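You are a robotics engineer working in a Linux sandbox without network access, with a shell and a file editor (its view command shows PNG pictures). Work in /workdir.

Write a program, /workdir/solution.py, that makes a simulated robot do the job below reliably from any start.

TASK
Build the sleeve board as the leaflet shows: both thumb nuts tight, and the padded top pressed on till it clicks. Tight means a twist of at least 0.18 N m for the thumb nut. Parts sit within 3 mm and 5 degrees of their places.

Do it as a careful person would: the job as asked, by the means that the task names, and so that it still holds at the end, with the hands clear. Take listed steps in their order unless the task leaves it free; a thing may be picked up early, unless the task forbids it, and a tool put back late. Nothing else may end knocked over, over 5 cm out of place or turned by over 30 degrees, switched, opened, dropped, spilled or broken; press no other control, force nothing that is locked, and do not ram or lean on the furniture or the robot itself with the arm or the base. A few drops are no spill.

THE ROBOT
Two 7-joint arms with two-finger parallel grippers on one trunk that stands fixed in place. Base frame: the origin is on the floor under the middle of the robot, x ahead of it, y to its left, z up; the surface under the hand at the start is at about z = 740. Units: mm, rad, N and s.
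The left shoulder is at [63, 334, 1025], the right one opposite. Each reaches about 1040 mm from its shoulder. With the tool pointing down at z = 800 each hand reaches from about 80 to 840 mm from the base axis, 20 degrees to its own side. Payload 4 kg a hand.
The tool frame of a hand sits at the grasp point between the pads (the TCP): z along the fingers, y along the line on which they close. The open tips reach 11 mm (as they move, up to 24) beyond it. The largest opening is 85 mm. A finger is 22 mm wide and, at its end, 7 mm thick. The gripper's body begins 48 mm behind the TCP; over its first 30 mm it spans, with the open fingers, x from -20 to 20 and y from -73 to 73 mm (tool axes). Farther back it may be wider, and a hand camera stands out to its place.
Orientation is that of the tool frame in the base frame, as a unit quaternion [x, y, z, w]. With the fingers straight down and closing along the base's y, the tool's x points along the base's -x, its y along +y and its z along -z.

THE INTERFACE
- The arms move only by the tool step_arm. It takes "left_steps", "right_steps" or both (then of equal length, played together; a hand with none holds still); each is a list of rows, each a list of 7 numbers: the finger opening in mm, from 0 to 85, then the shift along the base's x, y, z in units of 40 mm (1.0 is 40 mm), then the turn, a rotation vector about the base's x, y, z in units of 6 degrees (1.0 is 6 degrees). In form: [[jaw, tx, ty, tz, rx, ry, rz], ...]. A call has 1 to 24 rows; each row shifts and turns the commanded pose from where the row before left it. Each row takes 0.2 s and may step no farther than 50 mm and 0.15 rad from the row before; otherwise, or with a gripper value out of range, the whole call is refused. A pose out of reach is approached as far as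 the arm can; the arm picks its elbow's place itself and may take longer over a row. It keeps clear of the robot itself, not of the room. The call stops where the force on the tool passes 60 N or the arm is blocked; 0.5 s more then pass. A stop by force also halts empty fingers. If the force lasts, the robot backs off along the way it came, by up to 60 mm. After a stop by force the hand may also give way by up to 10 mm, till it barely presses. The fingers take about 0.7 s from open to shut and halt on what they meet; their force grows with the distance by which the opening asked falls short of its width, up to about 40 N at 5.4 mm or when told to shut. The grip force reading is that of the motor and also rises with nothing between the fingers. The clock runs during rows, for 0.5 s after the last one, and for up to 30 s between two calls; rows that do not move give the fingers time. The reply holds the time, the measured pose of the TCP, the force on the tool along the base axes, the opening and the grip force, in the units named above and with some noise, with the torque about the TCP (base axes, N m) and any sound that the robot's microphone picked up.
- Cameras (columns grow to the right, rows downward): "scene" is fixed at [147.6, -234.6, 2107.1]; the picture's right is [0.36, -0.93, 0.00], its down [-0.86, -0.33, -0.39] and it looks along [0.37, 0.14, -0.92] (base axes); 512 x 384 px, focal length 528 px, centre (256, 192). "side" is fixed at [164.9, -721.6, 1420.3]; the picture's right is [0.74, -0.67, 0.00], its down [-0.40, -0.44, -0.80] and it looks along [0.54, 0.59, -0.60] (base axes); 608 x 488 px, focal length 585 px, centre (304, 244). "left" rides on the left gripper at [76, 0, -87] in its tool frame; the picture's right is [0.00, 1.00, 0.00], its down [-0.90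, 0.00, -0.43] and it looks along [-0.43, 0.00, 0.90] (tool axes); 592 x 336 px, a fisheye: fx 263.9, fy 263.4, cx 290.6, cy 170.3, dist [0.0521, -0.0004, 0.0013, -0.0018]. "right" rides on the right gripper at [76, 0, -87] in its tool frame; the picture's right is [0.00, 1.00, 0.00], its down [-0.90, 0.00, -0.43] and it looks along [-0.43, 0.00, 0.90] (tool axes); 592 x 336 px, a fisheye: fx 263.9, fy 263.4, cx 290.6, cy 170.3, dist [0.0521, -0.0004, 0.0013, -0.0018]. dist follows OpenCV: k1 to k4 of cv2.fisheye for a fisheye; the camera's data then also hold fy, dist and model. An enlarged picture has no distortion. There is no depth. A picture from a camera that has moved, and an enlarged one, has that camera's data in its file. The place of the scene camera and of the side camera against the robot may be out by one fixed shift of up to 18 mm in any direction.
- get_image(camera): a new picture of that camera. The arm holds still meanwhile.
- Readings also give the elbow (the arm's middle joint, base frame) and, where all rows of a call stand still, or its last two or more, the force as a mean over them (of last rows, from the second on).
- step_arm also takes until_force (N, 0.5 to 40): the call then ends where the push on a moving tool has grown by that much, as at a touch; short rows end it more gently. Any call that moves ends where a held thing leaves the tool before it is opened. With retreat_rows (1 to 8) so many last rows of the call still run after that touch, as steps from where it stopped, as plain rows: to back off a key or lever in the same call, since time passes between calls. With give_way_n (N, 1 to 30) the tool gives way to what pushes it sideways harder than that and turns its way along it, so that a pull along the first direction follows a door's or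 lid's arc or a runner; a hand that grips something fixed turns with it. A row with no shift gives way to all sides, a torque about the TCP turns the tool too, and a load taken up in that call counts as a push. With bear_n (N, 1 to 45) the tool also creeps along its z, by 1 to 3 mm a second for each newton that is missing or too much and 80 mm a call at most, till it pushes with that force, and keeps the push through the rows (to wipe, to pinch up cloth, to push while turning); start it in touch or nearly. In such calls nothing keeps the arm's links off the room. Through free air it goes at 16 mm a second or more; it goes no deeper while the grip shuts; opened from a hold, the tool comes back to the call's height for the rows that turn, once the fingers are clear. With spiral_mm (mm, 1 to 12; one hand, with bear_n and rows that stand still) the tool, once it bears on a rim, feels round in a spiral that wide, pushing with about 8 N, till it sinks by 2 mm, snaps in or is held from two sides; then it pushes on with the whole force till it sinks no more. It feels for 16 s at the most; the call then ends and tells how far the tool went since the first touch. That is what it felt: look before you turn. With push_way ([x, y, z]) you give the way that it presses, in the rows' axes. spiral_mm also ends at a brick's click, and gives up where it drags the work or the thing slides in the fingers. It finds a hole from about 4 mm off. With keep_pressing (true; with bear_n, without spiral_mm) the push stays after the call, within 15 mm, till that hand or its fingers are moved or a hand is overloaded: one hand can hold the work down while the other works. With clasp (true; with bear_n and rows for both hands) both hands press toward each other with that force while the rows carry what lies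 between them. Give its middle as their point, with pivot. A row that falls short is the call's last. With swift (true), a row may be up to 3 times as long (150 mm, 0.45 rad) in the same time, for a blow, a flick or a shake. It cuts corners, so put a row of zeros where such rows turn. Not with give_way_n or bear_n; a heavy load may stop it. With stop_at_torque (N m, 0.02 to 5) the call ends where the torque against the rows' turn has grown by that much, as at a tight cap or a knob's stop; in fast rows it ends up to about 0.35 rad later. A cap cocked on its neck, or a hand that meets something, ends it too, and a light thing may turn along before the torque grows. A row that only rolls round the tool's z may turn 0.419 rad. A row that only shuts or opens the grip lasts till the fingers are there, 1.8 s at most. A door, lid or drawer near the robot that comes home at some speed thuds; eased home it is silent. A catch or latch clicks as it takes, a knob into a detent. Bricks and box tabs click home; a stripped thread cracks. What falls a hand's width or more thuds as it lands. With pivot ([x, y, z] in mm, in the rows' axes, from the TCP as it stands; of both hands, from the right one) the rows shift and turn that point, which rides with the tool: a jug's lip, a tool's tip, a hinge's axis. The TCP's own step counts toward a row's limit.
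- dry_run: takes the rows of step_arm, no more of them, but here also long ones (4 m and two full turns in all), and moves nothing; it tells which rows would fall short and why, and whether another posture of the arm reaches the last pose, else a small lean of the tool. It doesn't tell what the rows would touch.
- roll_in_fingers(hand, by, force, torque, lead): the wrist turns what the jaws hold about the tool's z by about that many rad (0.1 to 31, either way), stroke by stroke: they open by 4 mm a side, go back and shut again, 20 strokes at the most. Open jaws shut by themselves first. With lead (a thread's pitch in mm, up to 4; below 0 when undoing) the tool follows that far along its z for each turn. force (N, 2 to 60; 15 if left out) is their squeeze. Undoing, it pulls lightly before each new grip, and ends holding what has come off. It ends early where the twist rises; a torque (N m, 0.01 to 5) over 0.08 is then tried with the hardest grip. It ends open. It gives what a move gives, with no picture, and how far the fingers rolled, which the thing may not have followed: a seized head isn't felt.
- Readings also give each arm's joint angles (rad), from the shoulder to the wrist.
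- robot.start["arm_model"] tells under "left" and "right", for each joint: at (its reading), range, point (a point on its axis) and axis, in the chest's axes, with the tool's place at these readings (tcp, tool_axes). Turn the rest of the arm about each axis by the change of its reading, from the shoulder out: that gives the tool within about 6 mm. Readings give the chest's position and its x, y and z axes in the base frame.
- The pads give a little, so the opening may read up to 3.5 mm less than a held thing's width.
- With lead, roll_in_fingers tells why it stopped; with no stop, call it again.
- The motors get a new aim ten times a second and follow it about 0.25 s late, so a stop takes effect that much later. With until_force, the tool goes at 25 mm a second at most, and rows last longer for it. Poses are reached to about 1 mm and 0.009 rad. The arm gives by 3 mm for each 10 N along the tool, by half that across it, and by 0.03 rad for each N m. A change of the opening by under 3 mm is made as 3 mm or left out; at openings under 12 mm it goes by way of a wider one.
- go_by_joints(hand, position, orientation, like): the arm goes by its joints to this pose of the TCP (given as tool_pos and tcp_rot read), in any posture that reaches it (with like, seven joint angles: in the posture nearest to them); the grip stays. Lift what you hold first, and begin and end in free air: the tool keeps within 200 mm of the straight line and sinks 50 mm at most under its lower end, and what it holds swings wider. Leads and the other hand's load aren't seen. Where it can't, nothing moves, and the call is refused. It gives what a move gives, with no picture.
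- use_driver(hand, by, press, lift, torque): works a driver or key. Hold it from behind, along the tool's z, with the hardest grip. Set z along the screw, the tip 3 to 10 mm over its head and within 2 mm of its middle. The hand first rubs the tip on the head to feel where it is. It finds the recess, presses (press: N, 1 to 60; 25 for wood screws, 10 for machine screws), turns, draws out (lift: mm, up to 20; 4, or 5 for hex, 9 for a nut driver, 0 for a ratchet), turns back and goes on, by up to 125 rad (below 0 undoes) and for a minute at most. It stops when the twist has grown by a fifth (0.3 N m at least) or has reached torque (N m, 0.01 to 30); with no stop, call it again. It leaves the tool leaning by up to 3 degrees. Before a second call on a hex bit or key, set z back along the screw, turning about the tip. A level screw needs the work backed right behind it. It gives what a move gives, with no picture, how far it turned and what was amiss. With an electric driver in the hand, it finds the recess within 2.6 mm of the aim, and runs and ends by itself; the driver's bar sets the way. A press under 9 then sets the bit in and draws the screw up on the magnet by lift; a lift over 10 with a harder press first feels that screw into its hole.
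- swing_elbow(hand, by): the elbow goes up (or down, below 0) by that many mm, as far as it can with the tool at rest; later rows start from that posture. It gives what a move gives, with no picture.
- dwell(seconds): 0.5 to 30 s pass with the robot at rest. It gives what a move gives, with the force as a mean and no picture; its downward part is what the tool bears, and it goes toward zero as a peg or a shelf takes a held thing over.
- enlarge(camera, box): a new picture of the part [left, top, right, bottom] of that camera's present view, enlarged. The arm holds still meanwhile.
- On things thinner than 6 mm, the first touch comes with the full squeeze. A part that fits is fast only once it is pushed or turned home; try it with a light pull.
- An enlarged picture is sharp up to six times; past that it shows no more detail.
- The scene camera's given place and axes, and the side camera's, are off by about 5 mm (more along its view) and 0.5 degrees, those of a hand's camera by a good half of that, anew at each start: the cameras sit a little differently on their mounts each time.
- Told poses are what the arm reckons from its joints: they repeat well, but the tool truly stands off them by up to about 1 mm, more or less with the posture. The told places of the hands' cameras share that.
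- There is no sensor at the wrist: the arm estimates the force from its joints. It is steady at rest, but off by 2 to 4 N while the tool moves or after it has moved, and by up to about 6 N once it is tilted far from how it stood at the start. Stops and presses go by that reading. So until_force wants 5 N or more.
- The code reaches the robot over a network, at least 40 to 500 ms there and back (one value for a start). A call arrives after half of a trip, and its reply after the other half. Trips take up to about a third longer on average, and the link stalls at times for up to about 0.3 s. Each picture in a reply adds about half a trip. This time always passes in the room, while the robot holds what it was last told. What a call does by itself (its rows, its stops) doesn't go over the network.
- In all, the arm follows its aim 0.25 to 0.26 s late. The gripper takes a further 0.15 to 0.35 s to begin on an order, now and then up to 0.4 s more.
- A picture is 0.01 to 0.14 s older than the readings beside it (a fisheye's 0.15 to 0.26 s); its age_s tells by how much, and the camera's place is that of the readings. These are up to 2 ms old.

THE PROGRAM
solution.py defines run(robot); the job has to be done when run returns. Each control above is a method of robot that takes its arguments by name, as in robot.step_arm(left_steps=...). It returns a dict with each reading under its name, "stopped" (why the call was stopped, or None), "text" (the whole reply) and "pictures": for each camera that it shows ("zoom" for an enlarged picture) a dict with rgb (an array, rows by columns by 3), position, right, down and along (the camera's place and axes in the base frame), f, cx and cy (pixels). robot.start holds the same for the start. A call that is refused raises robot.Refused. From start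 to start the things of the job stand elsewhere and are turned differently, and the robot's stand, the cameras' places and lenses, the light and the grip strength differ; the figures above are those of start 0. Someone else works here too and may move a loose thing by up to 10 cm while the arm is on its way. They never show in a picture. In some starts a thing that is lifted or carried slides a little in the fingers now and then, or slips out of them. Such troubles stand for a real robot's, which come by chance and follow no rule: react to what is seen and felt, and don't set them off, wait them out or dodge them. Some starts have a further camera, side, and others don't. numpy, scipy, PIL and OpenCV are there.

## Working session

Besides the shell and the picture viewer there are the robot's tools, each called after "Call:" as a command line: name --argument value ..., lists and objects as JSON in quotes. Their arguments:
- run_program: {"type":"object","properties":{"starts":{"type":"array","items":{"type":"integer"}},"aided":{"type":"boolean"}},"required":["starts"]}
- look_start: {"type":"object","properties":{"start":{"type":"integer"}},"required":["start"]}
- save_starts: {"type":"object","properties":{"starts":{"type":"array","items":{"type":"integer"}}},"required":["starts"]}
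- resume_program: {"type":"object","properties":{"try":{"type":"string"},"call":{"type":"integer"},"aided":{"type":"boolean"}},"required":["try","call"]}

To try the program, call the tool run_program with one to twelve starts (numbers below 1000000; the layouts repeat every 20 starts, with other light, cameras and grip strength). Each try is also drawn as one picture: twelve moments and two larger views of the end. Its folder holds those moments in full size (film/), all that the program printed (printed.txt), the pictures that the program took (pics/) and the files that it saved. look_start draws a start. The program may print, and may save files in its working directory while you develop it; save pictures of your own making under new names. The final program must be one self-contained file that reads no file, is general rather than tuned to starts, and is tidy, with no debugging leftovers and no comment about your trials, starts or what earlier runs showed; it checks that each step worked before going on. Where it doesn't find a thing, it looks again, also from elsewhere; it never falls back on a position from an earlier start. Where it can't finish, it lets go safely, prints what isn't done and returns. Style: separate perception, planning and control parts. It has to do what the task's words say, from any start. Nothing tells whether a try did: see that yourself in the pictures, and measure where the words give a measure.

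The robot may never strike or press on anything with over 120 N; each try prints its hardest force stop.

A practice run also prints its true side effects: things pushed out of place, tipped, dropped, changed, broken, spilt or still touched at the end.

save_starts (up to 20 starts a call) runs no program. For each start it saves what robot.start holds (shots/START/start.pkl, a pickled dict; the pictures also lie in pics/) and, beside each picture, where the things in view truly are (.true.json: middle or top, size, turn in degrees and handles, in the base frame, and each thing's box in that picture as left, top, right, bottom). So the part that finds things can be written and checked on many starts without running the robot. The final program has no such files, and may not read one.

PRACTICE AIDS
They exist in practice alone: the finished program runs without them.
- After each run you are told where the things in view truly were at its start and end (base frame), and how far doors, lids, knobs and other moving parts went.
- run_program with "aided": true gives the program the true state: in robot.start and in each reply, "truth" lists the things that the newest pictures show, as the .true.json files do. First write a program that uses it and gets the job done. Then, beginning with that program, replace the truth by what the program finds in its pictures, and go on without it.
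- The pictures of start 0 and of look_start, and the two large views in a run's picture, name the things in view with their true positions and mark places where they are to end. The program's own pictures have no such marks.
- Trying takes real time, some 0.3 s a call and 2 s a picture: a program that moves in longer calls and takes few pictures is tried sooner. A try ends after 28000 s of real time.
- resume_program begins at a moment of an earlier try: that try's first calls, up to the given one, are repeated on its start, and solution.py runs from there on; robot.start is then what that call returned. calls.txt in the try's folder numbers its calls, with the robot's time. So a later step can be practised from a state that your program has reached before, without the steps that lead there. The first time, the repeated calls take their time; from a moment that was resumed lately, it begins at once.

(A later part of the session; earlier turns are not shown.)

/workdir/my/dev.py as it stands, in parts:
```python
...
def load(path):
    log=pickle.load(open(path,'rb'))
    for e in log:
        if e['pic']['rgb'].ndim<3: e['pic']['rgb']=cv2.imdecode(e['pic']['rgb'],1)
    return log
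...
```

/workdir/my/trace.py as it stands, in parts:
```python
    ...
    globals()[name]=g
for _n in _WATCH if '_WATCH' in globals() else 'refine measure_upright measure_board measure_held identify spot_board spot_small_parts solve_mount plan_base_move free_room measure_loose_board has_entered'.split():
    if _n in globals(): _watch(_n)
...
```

View /workdir/runs/012_start1018/film.png

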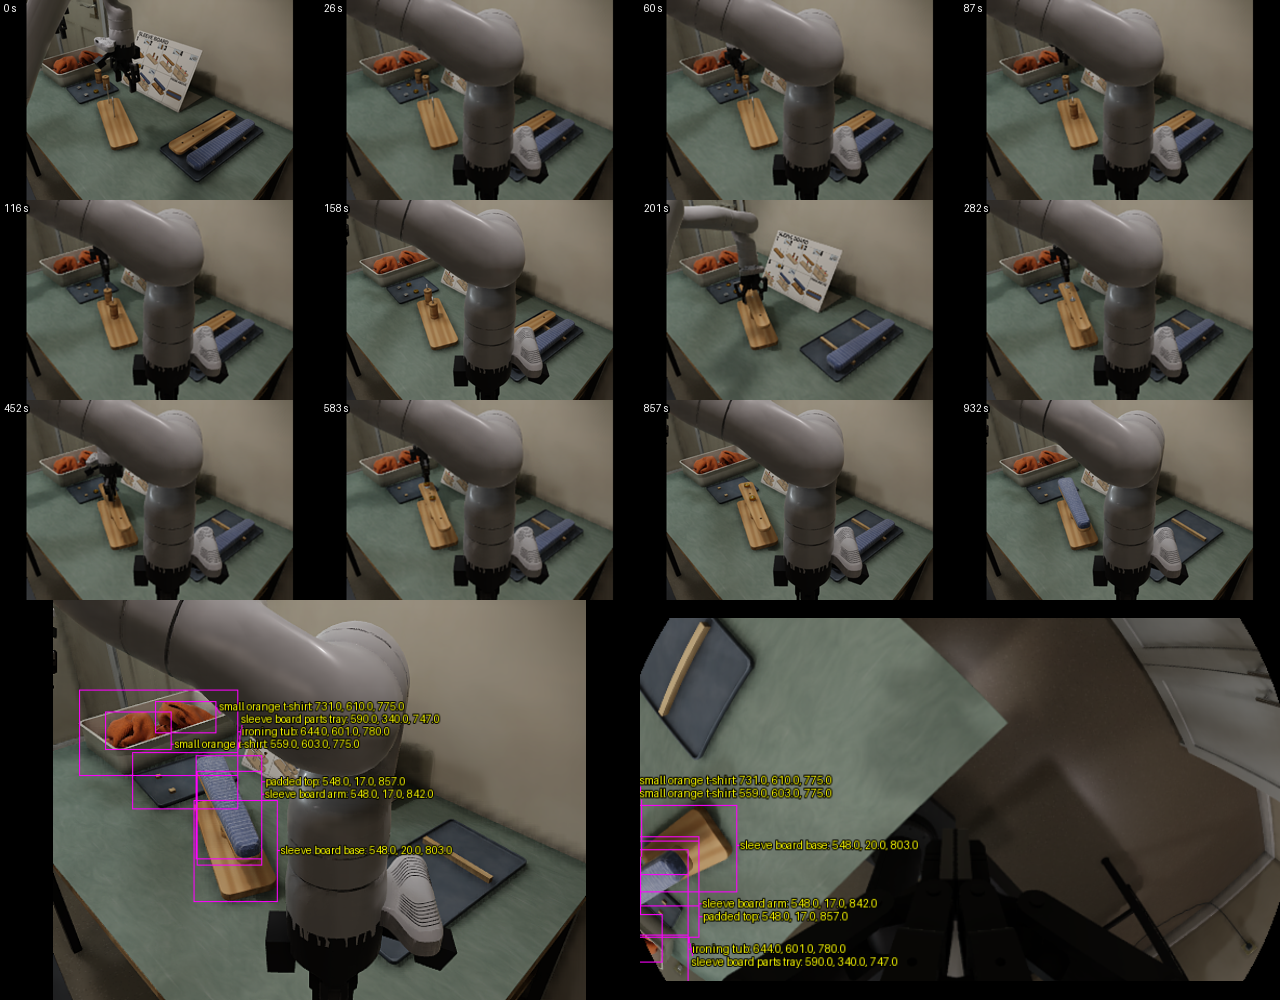

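```bash
cd /workdir; cp -r src src_012; ls runs/012_start1018; grep -n "" runs/012_start1018/printed.txt | head; grep -E "solve_mount|identify|roll|press" runs/012_start1018/trace.txt | cut -c1-330
```

```text
calls.txt
film
film.png
log.pkl
pics
printed.txt
solution.py
trace.txt
1:The sleeve board is built.
2:real 1352 {'step_arm': 398, 'get_image': 6, 'enlarge': 42, 'roll_in_fingers': 873}
     = solve_mount [] ([-3.96 -0.73  3.94] r[ 0.05 -0.23 -0.06] [[652.26 384.68 821.08] [651.53 294.49 820.99] [590.07 385.12 759.01] [535.03 385.68 757.02] [589.33 295.36 758.99] [534.35 295.54 756.92]] [0.18 0.16 0.17 0.05 0.3  0.03 0.09 0.08 0.05 0.08 0.2  0.08 0.15 0.06 0.09 0.16 0.23 0.11 0.17 0.29 0.18 0.09 0.16 0.18])
     = identify [] (post [652.18 384.45 821.24] r[0. 0. 0.] 0.77)
     = identify [] (post [651.69 294.34 821.15] r[0. 0. 0.] 0.77)
     = solve_mount [] ([-0.04  0.79 -1.49] r[-0.28 -0.01 -0.11] [[553.1   34.37 866.97] [585.94 144.69 867.02] [553.11  34.74 834.97] [586.41 145.17 835.04]] [0.16 0.13 0.15 0.11 0.08 0.04 0.1  0.07 0.03 0.05 0.09 0.06 0.11 0.19 0.07 0.17 0.06 0.15 0.08 0.18])
  #106 204.6 (1s) press<push_arm_down step r  [552.2, 30.8, 911.8] F[-0.4, -0.2, -0.6] Tz-0.12 w74.8 j-2.28  
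  #107 209.6 (3s) press<push_arm_down step r  [569.7, 89.7, 914.5] F[0.2, -1.1, 1.2] Tz0.07 w0.0 j-0.01  
  #108 210.4 (1s) press<push_arm_down step r  [569.8, 89.9, 915.0] F[-0.7, -1.4, 1.5] Tz0.0 w0.0 j0.00  
  #109 213.4 (4s) press<push_arm_down step r until=7.0 [569.6, 89.7, 872.9] F[0.0, -0.4, 0.9] Tz-0.11 w0.0 j-0.00  stopped in row 11 (right hand): TOUCH
  #110 214.9 (5s) press<push_arm_down step r  [569.7, 89.7, 872.8] F[-3.4, -3.4, 11.0] Tz-0.13 w0.0 j-0.00  
  #111 215.9 (3s) press<push_arm_down step r  [569.8, 89.8, 872.8] F[-4.6, -4.5, 14.9] Tz-0.12 w0.0 j-0.00  
  #112 216.7 (2s) press<push_arm_down step r  [569.8, 89.8, 872.8] F[-5.4, -5.2, 17.5] Tz-0.11 w0.0 j-0.00  
  #113 217.5 (2s) press<push_arm_down step r  [569.9, 89.8, 872.8] F[-5.7, -5.5, 18.9] Tz-0.11 w0.0 j-0.00  
  #114 218.5 (2s) press<push_arm_down step r  [570.0, 89.8, 875.8] F[0.0, 0.7, 0.9] Tz-0.11 w0.0 j-0.00  
     = identify [] (washer [535.71 385.42 758.8 ] r[0. 0. 0.] 0.74)
     = identify [] (washer [535.12 295.2  758.73] r[0. 0. 0.] 0.70)
     = identify [] (thumb nut [590.56 385.22 759.82] r[0. 0. 0.] 0.94)
  #178 379.0 (115s) tighten roll l by=31.0 force=15 torqu=0.08 lead=1.0 [552.8, 34.8, 882.1] F[-0.9, -0.9, 1.4] Tz-0.03 w38.4 j2.85 {'fingers rolled': 15.882, 'strokes': 6} 
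  #179 451.9 (132s) tighten roll l by=31.0 force=15 torqu=0.08 lead=1.0 [552.5, 34.4, 881.3] F[-0.7, -0.9, -0.1] Tz0.06 w38.4 j2.88 {'fingers rolled': 15.708, 'strokes': 6} 
  #180 492.1 (77s) tighten roll l by=31.0 force=15 torqu=0.08 lead=1.0 [552.2, 34.0, 880.3] F[-3.4, -0.3, -0.1] Tz-0.08 w38.9 j1.58 {'fingers rolled': 5.62, 'strokes': 4} the twist at the wrist rose to the torque asked for
  #181 507.1 (29s) tighten roll l by=0.8 force=60 torqu=0.45 lead=1.0 [552.6, 34.4, 880.4] F[-1.3, -0.3, 0.0] Tz0.25 w37.2 j2.10 {'fingers rolled': 0.332, 'strokes': 2} the twist at the wrist rose to the torque asked for
  #182 520.9 (24s) tighten roll l by=0.8 force=60 torqu=0.45 lead=1.0 [552.4, 34.3, 880.4] F[-1.3, 0.0, 0.1] Tz0.15 w36.0 j2.19 {'fingers rolled': 0.017, 'strokes': 2} the twist at the wrist rose to the torque asked for
  #183 534.3 (26s) tighten roll l by=0.8 force=60 torqu=0.45 lead=1.0 [552.7, 34.1, 880.4] F[-0.9, -0.8, -1.0] Tz0.17 w36.4 j2.24 {'fingers rolled': 0.017, 'strokes': 2} the twist at the wrist rose to the torque asked for
  #184 547.2 (27s) tighten roll l by=0.8 force=60 torqu=0.3 lead=1.0 [552.9, 34.1, 880.4] F[-1.9, -1.4, 0.2] Tz0.01 w36.4 j2.24 {'fingers rolled': 0.0, 'strokes': 2} the twist at the wrist rose to the torque asked for
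     = identify [] (thumb nut [589.79 294.83 760.03] r[0. 0. 0.] 0.94)
  #211 649.9 (96s) tighten roll l by=31.0 force=15 torqu=0.08 lead=1.0 [585.2, 144.0, 882.3] F[-2.6, -1.4, 0.0] Tz0.06 w38.9 j2.86 {'fingers rolled': 15.882, 'strokes': 6} 
  #212 713.1 (113s) tighten roll l by=31.0 force=15 torqu=0.08 lead=1.0 [585.3, 144.1, 880.8] F[-1.1, -0.7, 0.8] Tz0.05 w39.1 j2.86 {'fingers rolled': 12.566, 'strokes': 5} 
  #213 770.1 (103s) tighten roll l by=31.0 force=15 torqu=0.08 lead=1.0 [585.1, 144.4, 879.9] F[-1.7, -0.3, 0.5] Tz-0.1 w37.6 j1.94 {'fingers rolled': 8.901, 'strokes': 5} the twist at the wrist rose to the torque asked for
  #214 786.8 (34s) tighten roll l by=0.8 force=60 torqu=0.45 lead=1.0 [586.1, 144.6, 880.2] F[-0.7, 0.4, 0.9] Tz-0.02 w38.9 j2.37 {'fingers rolled': 0.803, 'strokes': 2} 
  #215 808.0 (42s) tighten roll l by=0.8 force=60 torqu=0.45 lead=1.0 [586.3, 145.0, 880.5] F[-1.5, -0.5, 0.7] Tz-0.03 w39.1 j2.03 {'fingers rolled': 0.192, 'strokes': 2} the twist at the wrist rose to the torque asked for
  #216 821.7 (25s) tighten roll l by=0.8 force=60 torqu=0.45 lead=1.0 [586.3, 144.9, 880.4] F[-0.7, -0.6, 1.3] Tz-0.04 w36.4 j2.09 {'fingers rolled': 0.017, 'strokes': 2} the twist at the wrist rose to the torque asked for
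  #217 834.9 (30s) tighten roll l by=0.8 force=60 torqu=0.3 lead=1.0 [586.4, 145.0, 880.4] F[-1.3, -0.2, -0.3] Tz0.2 w36.4 j2.09 {'fingers rolled': 0.0, 'strokes': 2} the twist at the wrist rose to the torque asked for
  #253 902.4 (1s) press<press_top_home step r  [552.0, 31.0, 911.4] F[0.3, -0.4, -0.7] Tz0.04 w74.4 j-2.15  
  #254 907.4 (4s) press<press_top_home step r  [568.7, 89.7, 915.0] F[-0.4, -2.5, 0.6] Tz-0.14 w0.0 j0.09  
  #255 908.4 (1s) press<press_top_home step r  [569.7, 88.9, 914.1] F[0.1, -1.7, 0.7] Tz0.09 w0.0 j0.10  
  #256 910.2 (3s) press<press_top_home step r until=7.0 [569.3, 89.5, 900.6] F[0.1, -2.9, 2.0] Tz0.0 w0.0 j0.11  stopped in row 6 (right hand): TOUCH
  #257 911.9 (4s) press<press_top_home step r  [569.7, 89.7, 900.1] F[-2.5, -5.4, 16.2] Tz0.03 w0.0 j0.11  
  #258 913.2 (4s) press<press_top_home step r  [569.7, 89.5, 899.8] F[-5.7, -7.7, 24.9] Tz-0.01 w0.0 j0.11 {'heard': 'snap'} 
  #259 914.1 (2s) press<press_top_home step r  [569.4, 89.1, 899.2] F[-6.0, -8.2, 27.2] Tz0.0 w0.0 j0.11  
  #260 914.9 (2s) press<press_top_home step r  [569.4, 89.1, 899.2] F[-6.6, -8.8, 29.8] Tz0.0 w0.0 j0.11  
  #261 916.3 (4s) press<press_top_home step r  [569.9, 89.6, 903.1] F[0.3, -0.3, 1.5] Tz-0.05 w0.0 j0.11  
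  #262 917.1 (1s) press<press_top_home step r  [569.7, 89.4, 910.6] F[-1.0, -0.7, 0.7] Tz0.18 w0.0 j0.10  
  #263 919.5 (2s) press<press_top_home step r  [516.3, -95.1, 913.7] F[0.3, -0.8, 1.5] Tz0.05 w0.0 j0.19  
  #264 920.3 (1s) press<press_top_home step r  [516.3, -95.1, 913.7] F[1.1, -0.4, 1.1] Tz0.01 w0.0 j0.18  
  #265 922.1 (3s) press<press_top_home step r until=7.0 [515.8, -95.4, 899.5] F[0.2, 0.0, 1.8] Tz0.01 w0.0 j0.19  stopped in row 6 (right hand): TOUCH
  #266 924.0 (4s) press<press_top_home step r  [515.9, -95.5, 899.3] F[-4.9, -2.5, 21.5] Tz0.01 w0.0 j0.19  
  #267 925.0 (2s) press<press_top_home step r  [516.0, -95.5, 899.3] F[-6.8, -3.4, 28.3] Tz0.02 w0.0 j0.19  
  #268 925.8 (2s) press<press_top_home step r  [516.0, -95.5, 899.3] F[-7.9, -3.8, 31.6] Tz0.04 w0.0 j0.19  
  #269 927.2 (3s) press<press_top_home step r  [515.9, -95.3, 902.8] F[1.2, -1.1, 0.2] Tz-0.05 w0.0 j0.18  
real 1352 {'step_arm': 398, 'get_image': 6, 'enlarge': 42, 'roll_in_fingers': 873}
```

```bash
cd /workdir && cat > my/tr.sh <<'E'
#!/bin/sh
# tr.sh RUN from to : compact trace between call numbers
awk -v a=$2 -v b=$3 '{ if (match($0,/^  #[0-9]+/)) n=substr($0,4,RLENGTH-3)+0; if (n>=a && n<=b) print }' runs/$1/trace.txt | sed -E 's/ \([0-9]+s\)//; s/r\[0\. 0\. 0\.\] //; s/ +/ /g; s/stopped in row ([0-9]+) \((left|right) hand\)://; s/, /,/g; s/ Tz[-0-9.]+//; s/ step / /' | cut -c1-${4:-170}
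E
chmod +x my/tr.sh; grep -n -B1 "^[a-zA-Z]" runs/012_start1002/trace.txt | grep -o "#[0-9]*\|^[0-9]*:[a-z].*" | tr '\n' ' '; echo; my/tr.sh 012_start1002 160 235
```

```text
#160 265:the nut on the middle bolt: the thumb nut slipped out of the fingers #181 307:the nut on the middle bolt: the thumb nut slipped out of the fingers 362:the nut on the middle bolt: it did not go on 375:the nut on the middle bolt: it did not go on 388:the nut on the middle bolt: it did not go on 401:the nut on the middle bolt: it did not go on 414:the nut on the middle bolt: it did not go on #355 571:real 1554 {'step_arm': 541, 'get_image': 8, 'enlarge': 66, 'go_by_joints': 2, 'roll_in_fingers': 893} 
 #160 315.4 sight_bolt<fit_round l [610.8,483.5,871.8] F[-1.5,-1.5,-0.5] w0.0 j0.10  the held thing left the tool
the nut on the middle bolt: the thumb nut slipped out of the fingers
 #161 316.5 find_on_bolt<fit_round l [610.9,483.4,911.1] F[-1.1,-1.1,-0.3] w0.0 j0.09 
 #162 320.2 find_on_bolt<fit_round l [563.9,73.9,911.8] F[-1.1,-0.6,-0.1] w41.1 j-0.02 
 #163 pic left find_on_bolt<fit_round
 = measure_upright ['thumb nut'] ([567.78 72.69 862.75] 0.20)
 #164 324.6 scene<spot_boards l [349.6,561.1,999.7] F[-1.2,-1.1,-0.8] w41.1 j0.11 
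 #165 pic scene scene<spot_boards
 = spot_board ['base'] ([560. 60. 758.] r[ 0. 0. 171.] 0.79)
 #166 329.5 look_down_on<spot_boards l [579.1,93.5,1050.7] F[-0.4,-0.6,-1.2] w85.3 j-1.42 
 #167 pic left spot_boards<find_base
 = spot_board ['base'] ([580. 64. 758.] r[ 0. 0. 174.] 0.57)
 #168 pic left picture_board<find_base
 = refine ['arm'] ([638.25 66.45 848.92] r[ 0. 0. 172.77] 0.34)
 = refine ['arm'] ([613.34 68.79 849.01] r[ 0. 0. 172.76] 0.28)
 = refine ['arm'] ([622.82 66.74 848.96] r[ 0. 0. -6.89] 0.17)
 = refine ['arm'] ([610.61 69.06 849.05] r[ 0. 0. -3.32] 0.31)
 = refine ['arm'] ([580.63 71.97 849.4 ] r[ 0. 0. 172.82] 0.69)
 = refine ['arm'] ([555.09 74.22 849.09] r[ 0. 0. 172.74] 0.30)
 = refine ['arm'] ([580.3 71.93 849.24] r[ 0. 0. -3.33] 0.39)
 = refine ['arm'] ([580.26 71.99 849.26] r[ 0. 0. -11.] 0.16)
 = refine ['arm'] ([537.6 75.8 849.01] r[ 0. 0. 172.74] 0.32)
 = refine ['arm'] ([524.08 77.15 849.18] r[ 0. 0. 172.72] 0.34)
 = refine ['arm'] ([545.9 75.06 849.09] r[ 0. 0. -3.33] 0.35)
 = refine ['arm'] ([546.05 77.11 849.01] r[ 0. 0. -11.11] 0.11)
 = measure_loose_board ['arm'] ([580.63 71.97 849.4 ] r[ 0. 0. 172.82] 0.69)
 #169 334.4 find_on_bolt<fit_round l [563.3,73.1,911.7] F[-1.5,-0.8,0.4] w40.8 j-1.13 
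 #170 pic left find_on_bolt<fit_round
 = measure_upright ['thumb nut'] ([566.84 77.17 863.05] 0.25)
 #171 340.0 find_on_bolt<fit_round l [563.0,72.7,912.1] F[-1.0,0.0,0.1] w40.8 j0.97 
 #172 pic left find_on_bolt<fit_round
 = measure_upright ['thumb nut'] ([562.54 70.64 860.15] 0.27)
 #173 344.6 fetch_round<fit_round l [618.0,393.1,911.9] F[-0.2,-1.9,0.2] w40.8 j0.01 
 #174 pic left fetch_round<fit_round
 = identify [] (thumb nut [617.95 393.84 759.44] 0.94)
 #175 346.4 fetch_round<fit_round l [618.0,393.1,911.7] F[-0.6,-1.4,0.0] w40.8 j-0.00 
 #176 351.9 fetch_round<fit_round l until=7.0 [618.4,392.8,798.3] F[-0.9,-0.8,-0.5] w40.8 j-0.00 
 #177 353.8 fetch_round<fit_round l until=7.0 [618.1,393.5,772.2] F[-2.0,-0.5,-0.6] w40.8 j0.00 
 #178 pic left fetch_round<fit_round
 = measure_upright ['thumb nut'] ([618.07 393.81 759.5 ] 0.85)
 #179 355.6 fetch_round<fit_round l [618.1,393.5,772.3] F[-2.2,-0.5,-0.5] w25.8 j0.00 
 #180 357.7 sight_bolt<fit_round l [617.8,393.4,914.2] F[-1.4,-1.3,-2.1] w25.8 j0.00 
 #181 360.2 sight_bolt<fit_round l [559.8,159.7,914.3] F[-1.3,0.1,-0.7] w0.0 j-0.07 {'heard': 'thud'}  the held thing left the tool
the nut on the middle bolt: the thumb nut slipped out of the fingers
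 #182 362.1 find_on_bolt<fit_round l [563.0,73.9,911.0] F[-0.9,-1.1,0.6] w41.1 j-0.08 
 #183 pic left find_on_bolt<fit_round
 = measure_upright ['thumb nut'] ([566.55 72.56 859.66] 0.23)
 #184 366.4 scene<spot_boards l [350.6,560.2,999.8] F[-1.2,-1.6,-1.2] w41.1 j0.07 
 #185 pic scene scene<spot_boards
 = spot_board ['base'] ([560. 60. 758.] r[ 0. 0. 171.] 0.79)
 #186 371.3 look_down_on<spot_boards l [578.2,95.1,1049.3] F[-0.9,-1.1,-0.4] w85.3 j-1.47 
 #187 pic left spot_boards<find_base
 = spot_board ['base'] ([580. 64. 758.] r[ 0. 0. 174.] 0.56)
 #188 pic left picture_board<find_base
 = refine ['arm'] ([638.13 66.44 849.05] r[ 0. 0. 172.8] 0.35)
 = refine ['arm'] ([611.97 68.83 849. ] r[ 0. 0. 172.79] 0.28)
 = refine ['arm'] ([622.9 66.48 848.82] r[ 0. 0. -6.96] 0.17)
 = refine ['arm'] ([610.23 69. 849.02] r[ 0. 0. -3.29] 0.33)
 = refine ['arm'] ([580.7 71.89 849.47] r[ 0. 0. 172.85] 0.70)
 = refine ['arm'] ([564.84 73.44 849.6 ] r[ 0. 0. 172.76] 0.38)
 = refine ['arm'] ([580.37 71.84 849.28] r[ 0. 0. -3.3] 0.41)
 = refine ['arm'] ([580.31 71.88 849.27] r[ 0. 0. -10.96] 0.16)
 = refine ['arm'] ([524.1 77.02 849.2 ] r[ 0. 0. 172.76] 0.36)
 = refine ['arm'] ([537.78 75.66 849.02] r[ 0. 0. 172.78] 0.33)
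 = refine ['arm'] ([545.39 74.87 848.85] r[ 0. 0. -3.31] 0.36)
 = refine ['arm'] ([546.32 77.65 849.02] r[ 0. 0. -10.72] 0.11)
 = measure_loose_board ['arm'] ([580.69 71.89 849.47] r[ 0. 0. 172.85] 0.70)
 #189 376.3 find_on_bolt<fit_round l [562.9,74.0,910.3] F[-0.3,-1.0,0.0] w41.1 j-1.20 
 #190 pic left find_on_bolt<fit_round
 = measure_upright ['thumb nut'] ([566.14 76.5 861.1 ] 0.26)
 #191 381.9 find_on_bolt<fit_round l [562.7,74.1,910.2] F[-1.0,-1.4,1.0] w41.1 j0.90 
 #192 pic left find_on_bolt<fit_round
 = measure_upright ['thumb nut'] ([562.49 70.37 860.94] 0.26)
 #193 388.0 look_for_small_parts<seek_round l [635.3,384.3,1074.6] F[-1.6,-0.1,-0.9] w85.3 j-1.38 
 #194 389.4 look_for_small_parts<seek_round l [637.6,390.8,1077.8] F[-1.2,-0.7,-0.7] w85.3 j-1.43 
 #195 pic left look_for_small_parts<seek_round
 = spot_small_parts [] ((thumb nut [609.79 483.91 758.72]) (thumb nut [573.26 210.59 758.89]))
 #196 393.7 fetch_round<fit_round l [608.4,485.2,908.8] F[-0.7,-0.4,1.5] w41.1 j-0.06 
 #197 pic left fetch_round<fit_round
 = identify [] (thumb nut [610.53 483.67 759.52] 0.92)
 #198 395.5 fetch_round<fit_round l [610.5,482.7,909.1] F[0.0,-0.3,1.3] w41.1 j-0.07 
 #199 401.0 fetch_round<fit_round l until=7.0 [610.1,483.7,794.2] F[-1.3,0.3,1.6] w41.1 j-0.07 
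 #200 402.7 fetch_round<fit_round l until=7.0 [610.3,483.9,771.9] F[-0.7,-1.1,0.5] w41.1 j-0.08 
 #201 pic left fetch_round<fit_round
 = measure_upright ['thumb nut'] ([610.49 483.79 759.41] 0.85)
 #202 404.8 fetch_round<fit_round l [610.5,483.6,772.7] F[-1.2,-1.2,2.5] w24.1 j-0.08 
 #203 406.9 sight_bolt<fit_round l [610.5,483.6,914.1] F[-0.7,-2.0,-0.8] w24.1 j-0.06 
 #204 410.8 sight_bolt<fit_round l [540.7,84.8,903.8] F[-0.1,-2.2,-1.3] w24.1 j-0.17 
 #205 pic left measure_load<check_load
 = measure_held ['thumb nut'] ([ 1.05 -0.46 -14.63] r[-0.07 -1.39 -0. ] 0.89)
 = measure_upright ['bolt'] ([563.6 73.8 867. ] 0.97)
 #206 412.6 lower<fit_round l [563.9,72.6,904.3] F[-0.8,-1.5,0.0] w24.1 j-0.16 
 #207 413.9 lower<fit_round l [563.6,73.3,900.5] F[-0.8,-2.2,0.1] w24.1 j-0.16 
 #208 415.2 lower<fit_round l [563.8,73.1,896.7] F[-1.3,-1.8,0.2] w24.1 j-0.17 
 #209 416.9 lower<fit_round l until=7.0 [563.4,72.7,891.3] F[-1.5,-1.4,-0.2] w24.1 j-0.18  TOUCH
 #210 pic left measure_load<is_on
 = measure_held ['thumb nut'] ([ 0.1 -0.82 -13.61] r[-0.07 -0.33 0. ] 0.84)
 = has_entered ['thumb nut'] False
the nut on the middle bolt: it did not go on
 #211 418.2 sight_bolt<fit_round l [564.3,73.0,914.3] F[-0.1,-0.9,-0.4] w24.1 j-0.17 
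 #212 419.7 sight_bolt<fit_round l [542.1,85.0,903.7] F[-0.9,-0.4,-0.3] w24.1 j-0.18 
 #213 pic left measure_load<check_load
 = measure_held ['thumb nut'] ([ 1.16 -0.25 -14.45] r[-0.06 -1.49 -0. ] 0.91)
 = measure_upright ['bolt'] ([563.6 73.63 867. ] 0.97)
 #214 421.6 lower<fit_round l [564.8,73.9,904.6] F[-1.7,-0.5,-1.1] w24.1 j-0.17 
 #215 422.9 lower<fit_round l [562.7,74.0,900.0] F[-1.3,-0.2,-0.9] w24.1 j-0.18 
 #216 424.2 lower<fit_round l [563.4,73.0,897.3] F[-0.5,-0.1,-1.1] w24.1 j-0.18 
 #217 425.9 lower<fit_round l until=7.0 [563.6,73.1,891.5] F[-1.1,0.3,0.0] w24.1 j-0.18  TOUCH
 #218 pic left measure_load<is_on
 = measure_held ['thumb nut'] ([ -0.01 -0.49 -13.21] r[-0.19 -0.1 0. ] 0.84)
 = has_entered ['thumb nut'] False
the nut on the middle bolt: it did not go on
 #219 427.2 sight_bolt<fit_round l [563.1,73.4,913.8] F[-0.3,-0.8,0.1] w24.1 j-0.17 
 #220 428.7 sight_bolt<fit_round l [541.1,84.4,903.3] F[-1.7,-0.4,-0.3] w24.1 j-0.17 
 #221 pic left measure_load<check_load
 = measure_held ['thumb nut'] ([ 1.09 -0.51 -14.63] r[-0.12 -1.55 -0. ] 0.89)
 = measure_upright ['bolt'] ([563.65 73.75 867. ] 0.97)
 #222 430.6 lower<fit_round l [564.9,72.4,904.3] F[-1.7,-0.7,-0.3] w24.1 j-0.17 
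 #223 431.9 lower<fit_round l [564.9,72.2,900.9] F[-2.1,-1.3,0.2] w24.1 j-0.17 
 #224 433.2 lower<fit_round l [564.1,73.2,896.7] F[-1.7,-1.1,0.6] w24.1 j-0.17 
 #225 434.9 lower<fit_round l until=7.0 [564.1,73.3,892.3] F[-2.0,-0.7,0.8] w24.1 j-0.17  TOUCH
 #226 pic left measure_load<is_on
 = measure_held ['thumb nut'] ([ 0.36 -0.22 -13.53] r[-0.12 -0.21 0. ] 0.85)
 = has_entered ['thumb nut'] False
the nut on the middle bolt: it did not go on
 #227 436.1 sight_bolt<fit_round l [564.2,73.0,913.1] F[-0.6,-1.0,-1.7] w24.1 j-0.16 
 #228 437.6 sight_bolt<fit_round l [542.0,85.2,903.6] F[-2.1,-1.4,-0.9] w24.1 j-0.17 
 #229 pic left measure_load<check_load
 = measure_held ['thumb nut'] ([ 0.94 -0.19 -14.97] r[-0.08 -1.6 -0. ] 0.91)
 = measure_upright ['bolt'] ([563.71 73.66 867. ] 0.95)
 #230 439.5 lower<fit_round l [564.4,72.3,905.2] F[-1.1,-1.6,-0.8] w24.1 j-0.16 
 #231 440.8 lower<fit_round l [563.8,72.2,900.6] F[-1.1,-1.2,-1.3] w24.1 j-0.17 
 #232 442.1 lower<fit_round l [563.5,72.3,897.1] F[-1.5,-1.5,-1.2] w24.1 j-0.17 
 #233 443.8 lower<fit_round l until=7.0 [563.6,73.1,891.7] F[-2.0,-1.8,-0.6] w24.1 j-0.17  TOUCH
 #234 pic left measure_load<is_on
 = measure_held ['thumb nut'] ([ 0.21 -0.33 -13.82] r[-0.1 -0.22 0. ] 0.86)
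 = has_entered ['thumb nut'] False
the nut on the middle bolt: it did not go on
 #235 445.8 sight_bolt<fit_round l [564.4,72.7,913.0] F[-1.6,-1.5,0.0] w24.1 j-0.16 
```

```bash
cd /workdir && sed -i "s/'refine measure_upright/'refine measure_mounted_arm measure_upright/" my/trace.py; my/tr.sh 012_start1002 156 159; my/tr.sh 012_start1002 240 300 | grep -v "refine\| pic "
```

```text
 #156 310.0 fetch_round<fit_round l until=7.0 [610.7,483.3,793.7] F[-2.1,-0.3,1.2] w39.4 j0.12 
 #157 311.7 fetch_round<fit_round l until=7.0 [610.5,483.5,770.3] F[-0.8,-0.6,1.2] w39.4 j0.12 
 #158 pic left fetch_round<fit_round
 = measure_upright ['thumb nut'] ([610.64 483.48 759.26] 0.77)
 #159 313.7 fetch_round<fit_round l [610.8,483.5,771.2] F[-0.5,-0.9,1.5] w25.5 j0.12 
 #240 452.5 lower<fit_round l [564.7,74.2,897.7] F[-1.3,-1.9,-0.4] w24.1 j-0.16 
 #241 454.3 lower<fit_round l until=7.0 [564.2,73.7,892.0] F[-2.1,-0.9,0.8] w24.1 j-0.16  TOUCH
 = measure_held ['thumb nut'] ([ 0.35 -0.23 -13.89] r[-0.03 -0.8 -0. ] 0.86)
 = has_entered ['thumb nut'] False
the nut on the middle bolt: it did not go on
 #243 455.6 sight_bolt<fit_round l [564.5,73.8,914.2] F[-1.0,-1.5,-0.6] w24.1 j-0.15 
 #244 457.1 sight_bolt<fit_round l [541.6,85.0,904.2] F[0.0,-1.1,-0.7] w24.1 j-0.16 
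 = measure_held ['thumb nut'] ([ 0.94 -0.18 -14.71] r[-0.04 -1.7 -0. ] 0.91)
 = measure_upright ['bolt'] ([563.73 73.55 867. ] 0.93)
 #246 458.9 lower<fit_round l [564.5,73.4,904.7] F[-0.6,-1.3,-0.9] w24.1 j-0.15 
 #247 460.2 lower<fit_round l [564.2,73.4,899.9] F[-1.1,-2.4,-1.1] w24.1 j-0.16 
 #248 461.5 lower<fit_round l [563.9,73.2,897.1] F[-0.3,-2.3,-1.2] w24.1 j-0.17 
 #249 463.8 lower<fit_round l until=7.0 [563.5,73.5,884.5] F[-0.7,-1.1,0.5] w24.1 j-0.17  TOUCH
 = measure_held ['thumb nut'] ([ 0.21 -0.33 -13.42] r[-0.09 -1.73 -0. ] 0.86)
 = has_entered ['thumb nut'] True
 #251 465.4 fit_round l [563.5,73.5,884.5] F[-0.3,-1.6,-0.2] w39.1 j-0.17 
 #252 466.5 find_on_bolt<fit_round l [564.0,73.5,911.2] F[-0.1,-0.7,-1.3] w39.1 j-0.16 
 #253 467.8 find_on_bolt<fit_round l [563.7,73.3,911.3] F[-0.3,-0.3,0.0] w42.5 j-0.14 
 = measure_upright ['thumb nut'] ([563.99 73.65 871.29] 0.80)
 #255 469.8 find_on_bolt<tighten l [563.7,73.3,911.5] F[-0.1,-0.2,-0.1] w42.5 j-0.14 
 = measure_upright ['thumb nut'] ([563.98 73.65 871.25] 0.82)
 #257 471.4 tighten l [564.7,73.4,911.4] F[-0.3,0.2,-0.3] w42.5 j-0.15 
 #258 473.5 tighten l until=7.0 [564.4,73.8,884.8] F[-0.3,-1.1,0.0] w42.2 j-0.16 
 #259 537.2 tighten roll l by=31.0 force=15 torqu=0.08 lead=1.0 [563.9,73.6,883.0] F[0.1,-2.4,-0.1] w36.4 j2.85 {'fingers rolled': 15.882,'strokes': 6} 
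 #260 597.6 tighten roll l by=31.0 force=15 torqu=0.08 lead=1.0 [563.4,73.6,881.2] F[-0.8,-1.5,0.3] w36.4 j2.85 {'fingers rolled': 12.566,'strokes': 5} 
 #261 658.9 tighten roll l by=31.0 force=15 torqu=0.08 lead=1.0 [562.3,72.9,880.0] F[-1.2,-1.7,-1.0] w36.7 j1.62 {'fingers rolled': 8.919,'strokes': 5} the twist at the w
 #262 675.5 tighten roll l by=0.8 force=60 torqu=0.45 lead=1.0 [561.9,73.4,880.0] F[-1.2,0.1,0.8] w39.1 j2.14 {'fingers rolled': 0.803,'strokes': 2} 
 #263 688.8 tighten roll l by=0.8 force=60 torqu=0.45 lead=1.0 [563.3,73.6,880.1] F[-1.6,-1.0,0.5] w38.4 j2.38 {'fingers rolled': 0.175,'strokes': 2} the twist at the wri
 #264 702.0 tighten roll l by=0.8 force=60 torqu=0.45 lead=1.0 [563.5,73.5,880.2] F[-0.5,-0.9,0.3] w36.4 j2.43 {'fingers rolled': 0.017,'strokes': 2} the twist at the wri
 #265 714.8 tighten roll l by=0.8 force=60 torqu=0.3 lead=1.0 [563.9,73.4,880.2] F[-1.2,0.0,-0.7] w37.1 j2.42 {'fingers rolled': 0.017,'strokes': 2} the twist at the wris
 #266 715.9 find_on_bolt<tighten l [563.3,73.4,911.4] F[-1.9,-1.1,-0.9] w37.1 j2.44 
 #267 721.4 find_on_bolt<tighten l [563.5,73.6,911.0] F[-1.1,-1.5,0.1] w41.1 j-0.03 
 = measure_upright ['thumb nut'] ([563.55 73.68 865.09] 0.81)
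 #269 724.2 fetch_round<fit_round l [573.1,210.7,911.8] F[-0.2,-1.8,0.1] w41.1 j-0.01 
 = identify [] (thumb nut [572.47 206.62 753.6 ] 0.92)
 #271 726.1 fetch_round<fit_round l [572.6,206.5,910.8] F[-0.4,-1.3,0.1] w41.1 j-0.01 
 #272 731.7 fetch_round<fit_round l until=7.0 [572.4,206.1,795.8] F[0.3,-0.2,1.0] w41.1 j-0.02 
 #273 733.8 fetch_round<fit_round l until=7.0 [572.4,206.9,764.2] F[-0.5,-1.4,0.1] w41.1 j-0.02 
 = measure_upright ['thumb nut'] ([572.57 206.62 753.3 ] 0.84)
 #275 735.9 fetch_round<fit_round l [572.5,206.7,764.6] F[-0.7,-1.6,0.2] w25.8 j-0.01 
 #276 738.1 sight_bolt<fit_round l [572.7,206.2,910.4] F[0.1,-1.7,-1.5] w25.8 j-0.01 
 #277 740.8 sight_bolt<fit_round l [428.2,101.6,900.1] F[0.0,-1.9,0.8] w25.8 j-0.07 
 = measure_held ['thumb nut'] ([ -0.57 -0.17 -11.21] r[ 0.08 0.2 -0. ] 0.86)
 = measure_upright ['bolt'] ([449.69 88.57 867. ] 0.99)
 #279 742.7 lower<fit_round l [448.9,89.3,898.8] F[-1.0,-2.5,1.1] w25.8 j-0.07 
 #280 744.0 lower<fit_round l [449.5,87.6,896.8] F[-1.1,-2.1,1.3] w25.8 j-0.07 
 #281 745.3 lower<fit_round l [449.1,88.5,894.2] F[-1.2,-1.6,1.1] w25.8 j-0.07 
 #282 747.3 lower<fit_round l until=7.0 [449.0,89.1,882.6] F[-0.7,-0.8,1.7] w25.8 j-0.08  TOUCH
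 = measure_held ['thumb nut'] ([ -0.37 -0.35 -11.45] r[ 0.22 -0. 0. ] 0.86)
 = has_entered ['thumb nut'] True
 #284 749.0 fit_round l [449.0,89.1,882.5] F[-1.0,-0.5,1.2] w40.8 j-0.08 
 #285 750.1 find_on_bolt<fit_round l [449.1,88.7,911.2] F[-1.1,-0.6,-0.7] w40.8 j-0.07 
 #286 751.4 find_on_bolt<fit_round l [449.3,88.9,910.8] F[-0.8,-0.6,0.2] w40.8 j-0.07 
 = measure_upright ['thumb nut'] ([449.48 89.43 871.39] 0.87)
 #288 753.4 find_on_bolt<tighten l [449.4,89.1,910.8] F[-0.8,-0.6,0.2] w40.8 j-0.07 
 = measure_upright ['thumb nut'] ([449.47 89.44 871.38] 0.87)
 #290 755.0 tighten l [449.7,89.5,911.4] F[-0.6,-0.8,0.0] w40.8 j-0.07 
 #291 757.1 tighten l until=7.0 [449.5,89.7,884.9] F[0.8,-1.7,-0.7] w40.8 j-0.08 
 #292 821.0 tighten roll l by=31.0 force=15 torqu=0.08 lead=1.0 [449.7,89.6,884.4] F[-0.5,-1.0,-0.9] w38.8 j3.00 {'fingers rolled': 16.232,'strokes': 6} 
 #293 881.7 tighten roll l by=31.0 force=15 torqu=0.08 lead=1.0 [449.6,89.7,882.9] F[-0.3,0.1,-0.3] w38.8 j3.00 {'fingers rolled': 12.566,'strokes': 5} 
 #294 935.2 tighten roll l by=31.0 force=15 torqu=0.08 lead=1.0 [448.9,89.8,883.2] F[0.2,-1.5,-0.2] w38.8 j1.73 {'fingers rolled': 8.762,'strokes': 5} the twist at the wr
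 #295 942.4 tighten roll l by=0.8 force=60 torqu=0.45 lead=1.0 [449.1,90.0,883.4] F[-0.1,-1.6,-0.2] w39.1 j2.39 {'fingers rolled': 0.803,'strokes': 1} 
 #296 955.5 tighten roll l by=0.8 force=60 torqu=0.45 lead=1.0 [449.1,90.2,883.5] F[0.3,-1.8,-0.9] w36.4 j2.55 {'fingers rolled': 0.035,'strokes': 2} the twist at the wri
 #297 968.5 tighten roll l by=0.8 force=60 torqu=0.45 lead=1.0 [449.4,89.9,883.5] F[0.3,-1.2,0.3] w36.4 j2.62 {'fingers rolled': 0.017,'strokes': 2} the twist at the wris
 #298 981.8 tighten roll l by=0.8 force=60 torqu=0.3 lead=1.0 [449.8,89.6,883.6] F[0.0,-0.2,1.1] w37.1 j2.62 {'fingers rolled': 0.017,'strokes': 2} the twist at the wrist
 #299 982.9 find_on_bolt<tighten l [449.6,89.7,911.1] F[-0.7,-0.3,-0.7] w37.1 j2.65 
 #300 988.4 find_on_bolt<tighten l [449.5,88.9,911.6] F[0.4,0.5,0.4] w41.1 j-0.04 
```

```bash
cd /workdir && awk '{ if (match($0,/^  #[0-9]+/)) n=substr($0,4,RLENGTH-3); else if ($0 !~ /^ /) print n": "$0 }' runs/012_start1005/trace.txt | cut -c1-100; grep -n "thud" runs/012_start1005/trace.txt | cut -c1-60
```

```text
65: the post on the outer bolt: the left hand was stopped: stopped in row 5 (left hand): the held th
66: the post on the outer bolt: the post slipped out of the fingers
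198: the nut on the middle bolt: the thumb nut has been moved
218: the nut on the middle bolt: the thumb nut slipped out of the fingers
352: The sleeve board is built.
352: real 1481 {'step_arm': 497, 'get_image': 11, 'enlarge': 66, 'go_by_joints': 5, 'roll_in_fingers
```

```bash
cd /workdir && my/tr.sh 012_start1005 60 84 | grep -v "refine\| pic \|find_on_bolt\|spot_board"; echo ...; my/tr.sh 012_start1005 192 242 | grep -v "refine\| pic \|find_on_bolt\|spot_board"
```

```text
 = identify [] (post [712.88 262.01 820.11] 0.79)
 #61 128.9 fetch_round<fit_round l [713.0,262.1,912.6] F[0.2,-0.1,0.9] w50.8 j-0.28 
 #62 133.8 fetch_round<fit_round l until=7.0 [713.1,262.0,812.0] F[0.6,-0.9,1.7] w50.8 j-0.36 
 = measure_upright ['post'] ([712.67 261.67 820.37] 0.88)
 #64 136.6 fetch_round<fit_round l [713.2,261.8,812.4] F[0.9,-0.7,1.7] w36.0 j-0.36 
 #65 138.2 sight_bolt<fit_round l [712.5,261.3,901.2] F[1.5,-1.1,0.8] w24.8 j-0.30  the held thing left the tool
the post on the outer bolt: the left hand was stopped:  the held thing left the tool; the commanded pose is now the measured one
 #66 139.8 sight_bolt<fit_round l [713.0,260.8,953.9] F[1.1,-1.1,0.0] w0.0 j-0.25 
the post on the outer bolt: the post slipped out of the fingers
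 = measure_upright ['post'] ([666.3 25.8 837.86] 0.04)
 = measure_board ['base'] ([543.09 59. 758.48] r[ 0. 0. -14.57] 0.82)
 = measure_upright ['bolt'] ([557.97 55.35 867. ] 1.00)
 = measure_upright ['bolt'] ([525.51 65.12 867. ] 0.00)
 = measure_upright ['post'] ([675.29 23.24 835.62] 0.05)
 = measure_upright ['post'] ([674.81 19.92 834.12] 0.06)
 #79 169.1 look_for_small_parts<seek_round l [638.9,383.3,1076.0] F[1.4,-1.2,-0.1] w85.2 j-1.62 
 #80 170.5 look_for_small_parts<seek_round l [638.3,390.4,1079.4] F[0.8,-1.9,0.6] w85.2 j-1.66 
 = spot_small_parts [] ((post [713.78 263.06 820.56]) (thumb nut [653.65 353.98 758.85]) (washer [598.77 355.83 757.09]) (washer [595.82 266. 757.05]) (thumb nut [650.72 
 #82 175.5 fetch_round<fit_round l [713.9,263.5,910.1] F[1.0,-0.2,0.8] w51.2 j-0.25 
 = identify [] (post [713.92 262.69 820.52] 0.80)
 #84 177.1 fetch_round<fit_round l [714.0,262.2,910.5] F[0.7,-0.1,0.9] w51.2 j-0.27 
...
 = measure_upright ['washer'] ([669.25 26.76 851.77] 0.89)
 #193 394.5 fetch_round<fit_round l [653.9,354.1,911.1] F[0.8,-1.4,0.8] w41.6 j-0.33 
 = identify [] (thumb nut [654.01 354.03 758.65] 0.91)
 #195 396.2 fetch_round<fit_round l [654.0,353.9,911.1] F[0.7,-1.4,0.9] w41.6 j-0.34 
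 #196 401.8 fetch_round<fit_round l until=7.0 [653.7,353.6,797.8] F[1.1,-2.0,2.6] w41.6 j-0.40 
 #197 403.7 fetch_round<fit_round l until=7.0 [654.3,353.6,771.3] F[0.7,-1.6,1.5] w41.6 j-0.41 
 = measure_upright ['thumb nut'] ([658.63 350.34 757.56] 0.38)
the nut on the middle bolt: the thumb nut has been moved
 = measure_upright ['thumb nut'] ([563.2 53.4 862.53] 0.26)
 = measure_loose_board ['arm'] ([541.56 59.88 848.84] r[ 0. 0. -14.48] 0.73)
 = measure_upright ['thumb nut'] ([562.36 58.04 861.92] 0.29)
 = measure_upright ['thumb nut'] ([558.29 49.99 863.12] 0.29)
 #211 434.1 fetch_round<fit_round l [650.9,263.3,910.4] F[0.7,-1.0,0.6] w41.6 j-0.41 
 = identify [] (thumb nut [651.36 264.18 758.76] 0.93)
 #213 436.0 fetch_round<fit_round l [651.6,264.7,910.5] F[0.4,-1.2,0.5] w41.6 j-0.42 
 #214 441.5 fetch_round<fit_round l until=7.0 [651.5,264.3,793.2] F[1.1,-0.5,1.4] w41.6 j-0.50 
 #215 443.3 fetch_round<fit_round l until=7.0 [651.0,264.4,770.1] F[1.7,0.4,1.9] w41.6 j-0.52 
 = measure_upright ['thumb nut'] ([650.94 263.89 758.48] 0.88)
 #217 445.4 fetch_round<fit_round l [651.2,264.4,770.5] F[1.6,0.3,1.9] w26.0 j-0.52 
 #218 446.9 sight_bolt<fit_round l [651.0,264.3,867.6] F[0.6,-0.7,-0.4] w0.0 j-0.46  the held thing left the tool
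the nut on the middle bolt: the thumb nut slipped out of the fingers
 = measure_upright ['thumb nut'] ([563.57 53.11 862.8 ] 0.27)
 = measure_loose_board ['arm'] ([541.23 60.12 848.74] r[ 0. 0. -14.49] 0.70)
 = measure_upright ['thumb nut'] ([561.8 57.9 861.32] 0.27)
 = measure_upright ['thumb nut'] ([556.07 49.81 863.72] 0.23)
 #232 480.9 look_for_small_parts<seek_round l [637.7,381.8,1074.4] F[0.5,-0.8,-0.6] w85.2 j-1.49 
 #233 482.2 look_for_small_parts<seek_round l [639.5,388.4,1078.4] F[0.2,-1.9,-0.7] w85.2 j-1.54 
 = spot_small_parts [] ((thumb nut [649.85 266.44 758.79]) (thumb nut [714.78 316.54 758.72]))
 #235 487.3 fetch_round<fit_round l [650.7,265.0,910.1] F[1.3,-0.1,0.7] w41.2 j-0.22 
 = identify [] (thumb nut [650.43 266.46 758.85] 0.90)
 #237 489.1 fetch_round<fit_round l [650.7,266.6,910.0] F[0.9,-0.6,1.0] w41.2 j-0.22 
 #238 494.7 fetch_round<fit_round l until=7.0 [650.5,266.6,792.0] F[-0.5,-1.5,2.3] w41.2 j-0.27 
 #239 496.4 fetch_round<fit_round l until=7.0 [651.2,266.8,769.6] F[0.7,-1.0,1.9] w41.2 j-0.27 
 = measure_upright ['thumb nut'] ([649.82 266.34 758.25] 0.90)
 #241 498.5 fetch_round<fit_round l [651.3,266.8,770.0] F[0.7,-1.1,2.9] w25.6 j-0.28 
 #242 500.7 sight_bolt<fit_round l [650.9,266.4,911.1] F[1.4,-1.3,-0.7] w25.6 j-0.22 
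```

```bash
cd /workdir && grep -n -A12 "def grip\|def set_jaw\|def rise" src_009/e_hand.py | head -60; sed -n 158,163p runs/012_start1002/calls.txt | cut -c1-250; python3 - <<'E'
import pickle,glob
for r in sorted(glob.glob('/workdir/runs/012*')+glob.glob('/workdir/runs/009*')):
    L=pickle.load(open(r+'/log.pkl','rb'))
    print(r[-13:],[(e['load'][0],e['read'][e['cam']+'_grasp_force']) for e in L if e['load']][::3][:10])
E
```

```text
118:    def rise(self, z):
119-        if self.aim.at[2] < z - 2.0:
120-            self.move(*self.reach.way_up(self.aim, z), speed=25.0)
121-
122-    def travel(self, goal, jaw=None):
123-        """Goes to a goal that lies in free air, over everything on the way, and comes to rest."""
124-        self.rise(self.clear_z)
125-        if jaw is not None:
126-            self.jaw = jaw
127-        above = self.reach.way_up(goal, self.clear_z)[::-1] if goal.at[2] < self.clear_z else []
128-        self.move(*above, goal, settle=True)
129-
130-    def park(self):
--
182:    def set_jaw(self, opening):
183-        self.jaw = opening
184-        self.play([self._row()])
185-
186:    def grip(self, shape, pose, width):
187-        """Shuts the fingers on the part at this pose, and checks by their width that they have it."""
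188-        opening = self.jaw
189-        self.set_jaw(0.0)
190-        if not width - 4.0 < self.width < width + 2.5:
191-            self.set_jaw(opening)
192-            raise Trouble(f"the fingers did not shut on the {shape.name}")
193-        self.load, self.held = shape, self.pose.inverse() @ pose
194-        self.held.at[1] = 0.0
195-
196-    def release(self):
197-        self.load = None
198-        self.set_jaw(min(self.width + 15.0, 85.0))
158 311.9 s enlarge
159 313.7 s step_arm
160 315.4 s step_arm
161 316.5 s step_arm
162 320.2 s step_arm
163 320.4 s enlarge
s/009_start23 [('p', 39.0), ('a', 40.6), ('w', 40.7)]
s/009_start25 [('p', 38.7), ('a', 38.8), ('w', 38.5), ('t', 38.5), ('p', 38.2), ('p', 38.3), ('p', 39.0)]
s/009_start33 [('p', 38.2), ('a', 37.3), ('w', 38.0), ('w', 37.4)]
s/009_start38 [('p', 28.3), ('a', 28.5), ('w', 28.6)]
s/009_start41 [('p', 35.0), ('a', 35.7)]
s/009_start47 [('p', 38.6), ('a', 38.3), ('w', 38.3), ('t', 38.8), ('p', 38.3)]
s/009_start51 [('p', 33.6), ('a', 34.1), ('w', 34.1), ('t', 33.7), ('p', 33.4)]
s/009_start54 [('p', 32.1), ('a', 31.8), ('w', 31.0), ('t', 31.8), ('p', 29.4), ('p', 29.7)]
012_start1002 [('p', 37.4), ('p', 37.9), ('a', 37.5), ('w', 38.0), ('w', 37.9), ('t', 38.8), ('t', 37.8), ('t', 37.9), ('t', 38.3), ('p', 36.7)]
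012_start1005 [('p', 34.2), ('p', 34.5), ('a', 34.5), ('w', 35.1), ('w', 34.6), ('t', 34.7), ('p', 34.6), ('p', 34.8)]
012_start1013 [('p', 34.0), ('p', 34.1), ('a', 33.8), ('w', 34.3), ('w', 34.5), ('t', 33.9), ('p', 33.3), ('p', 33.1), ('p', 33.3), ('p', 33.5)]
012_start1018 [('p', 41.4), ('p', 42.2), ('a', 41.1), ('w', 42.3), ('w', 41.6), ('t', 41.7), ('p', 41.9), ('p', 41.7)]
```

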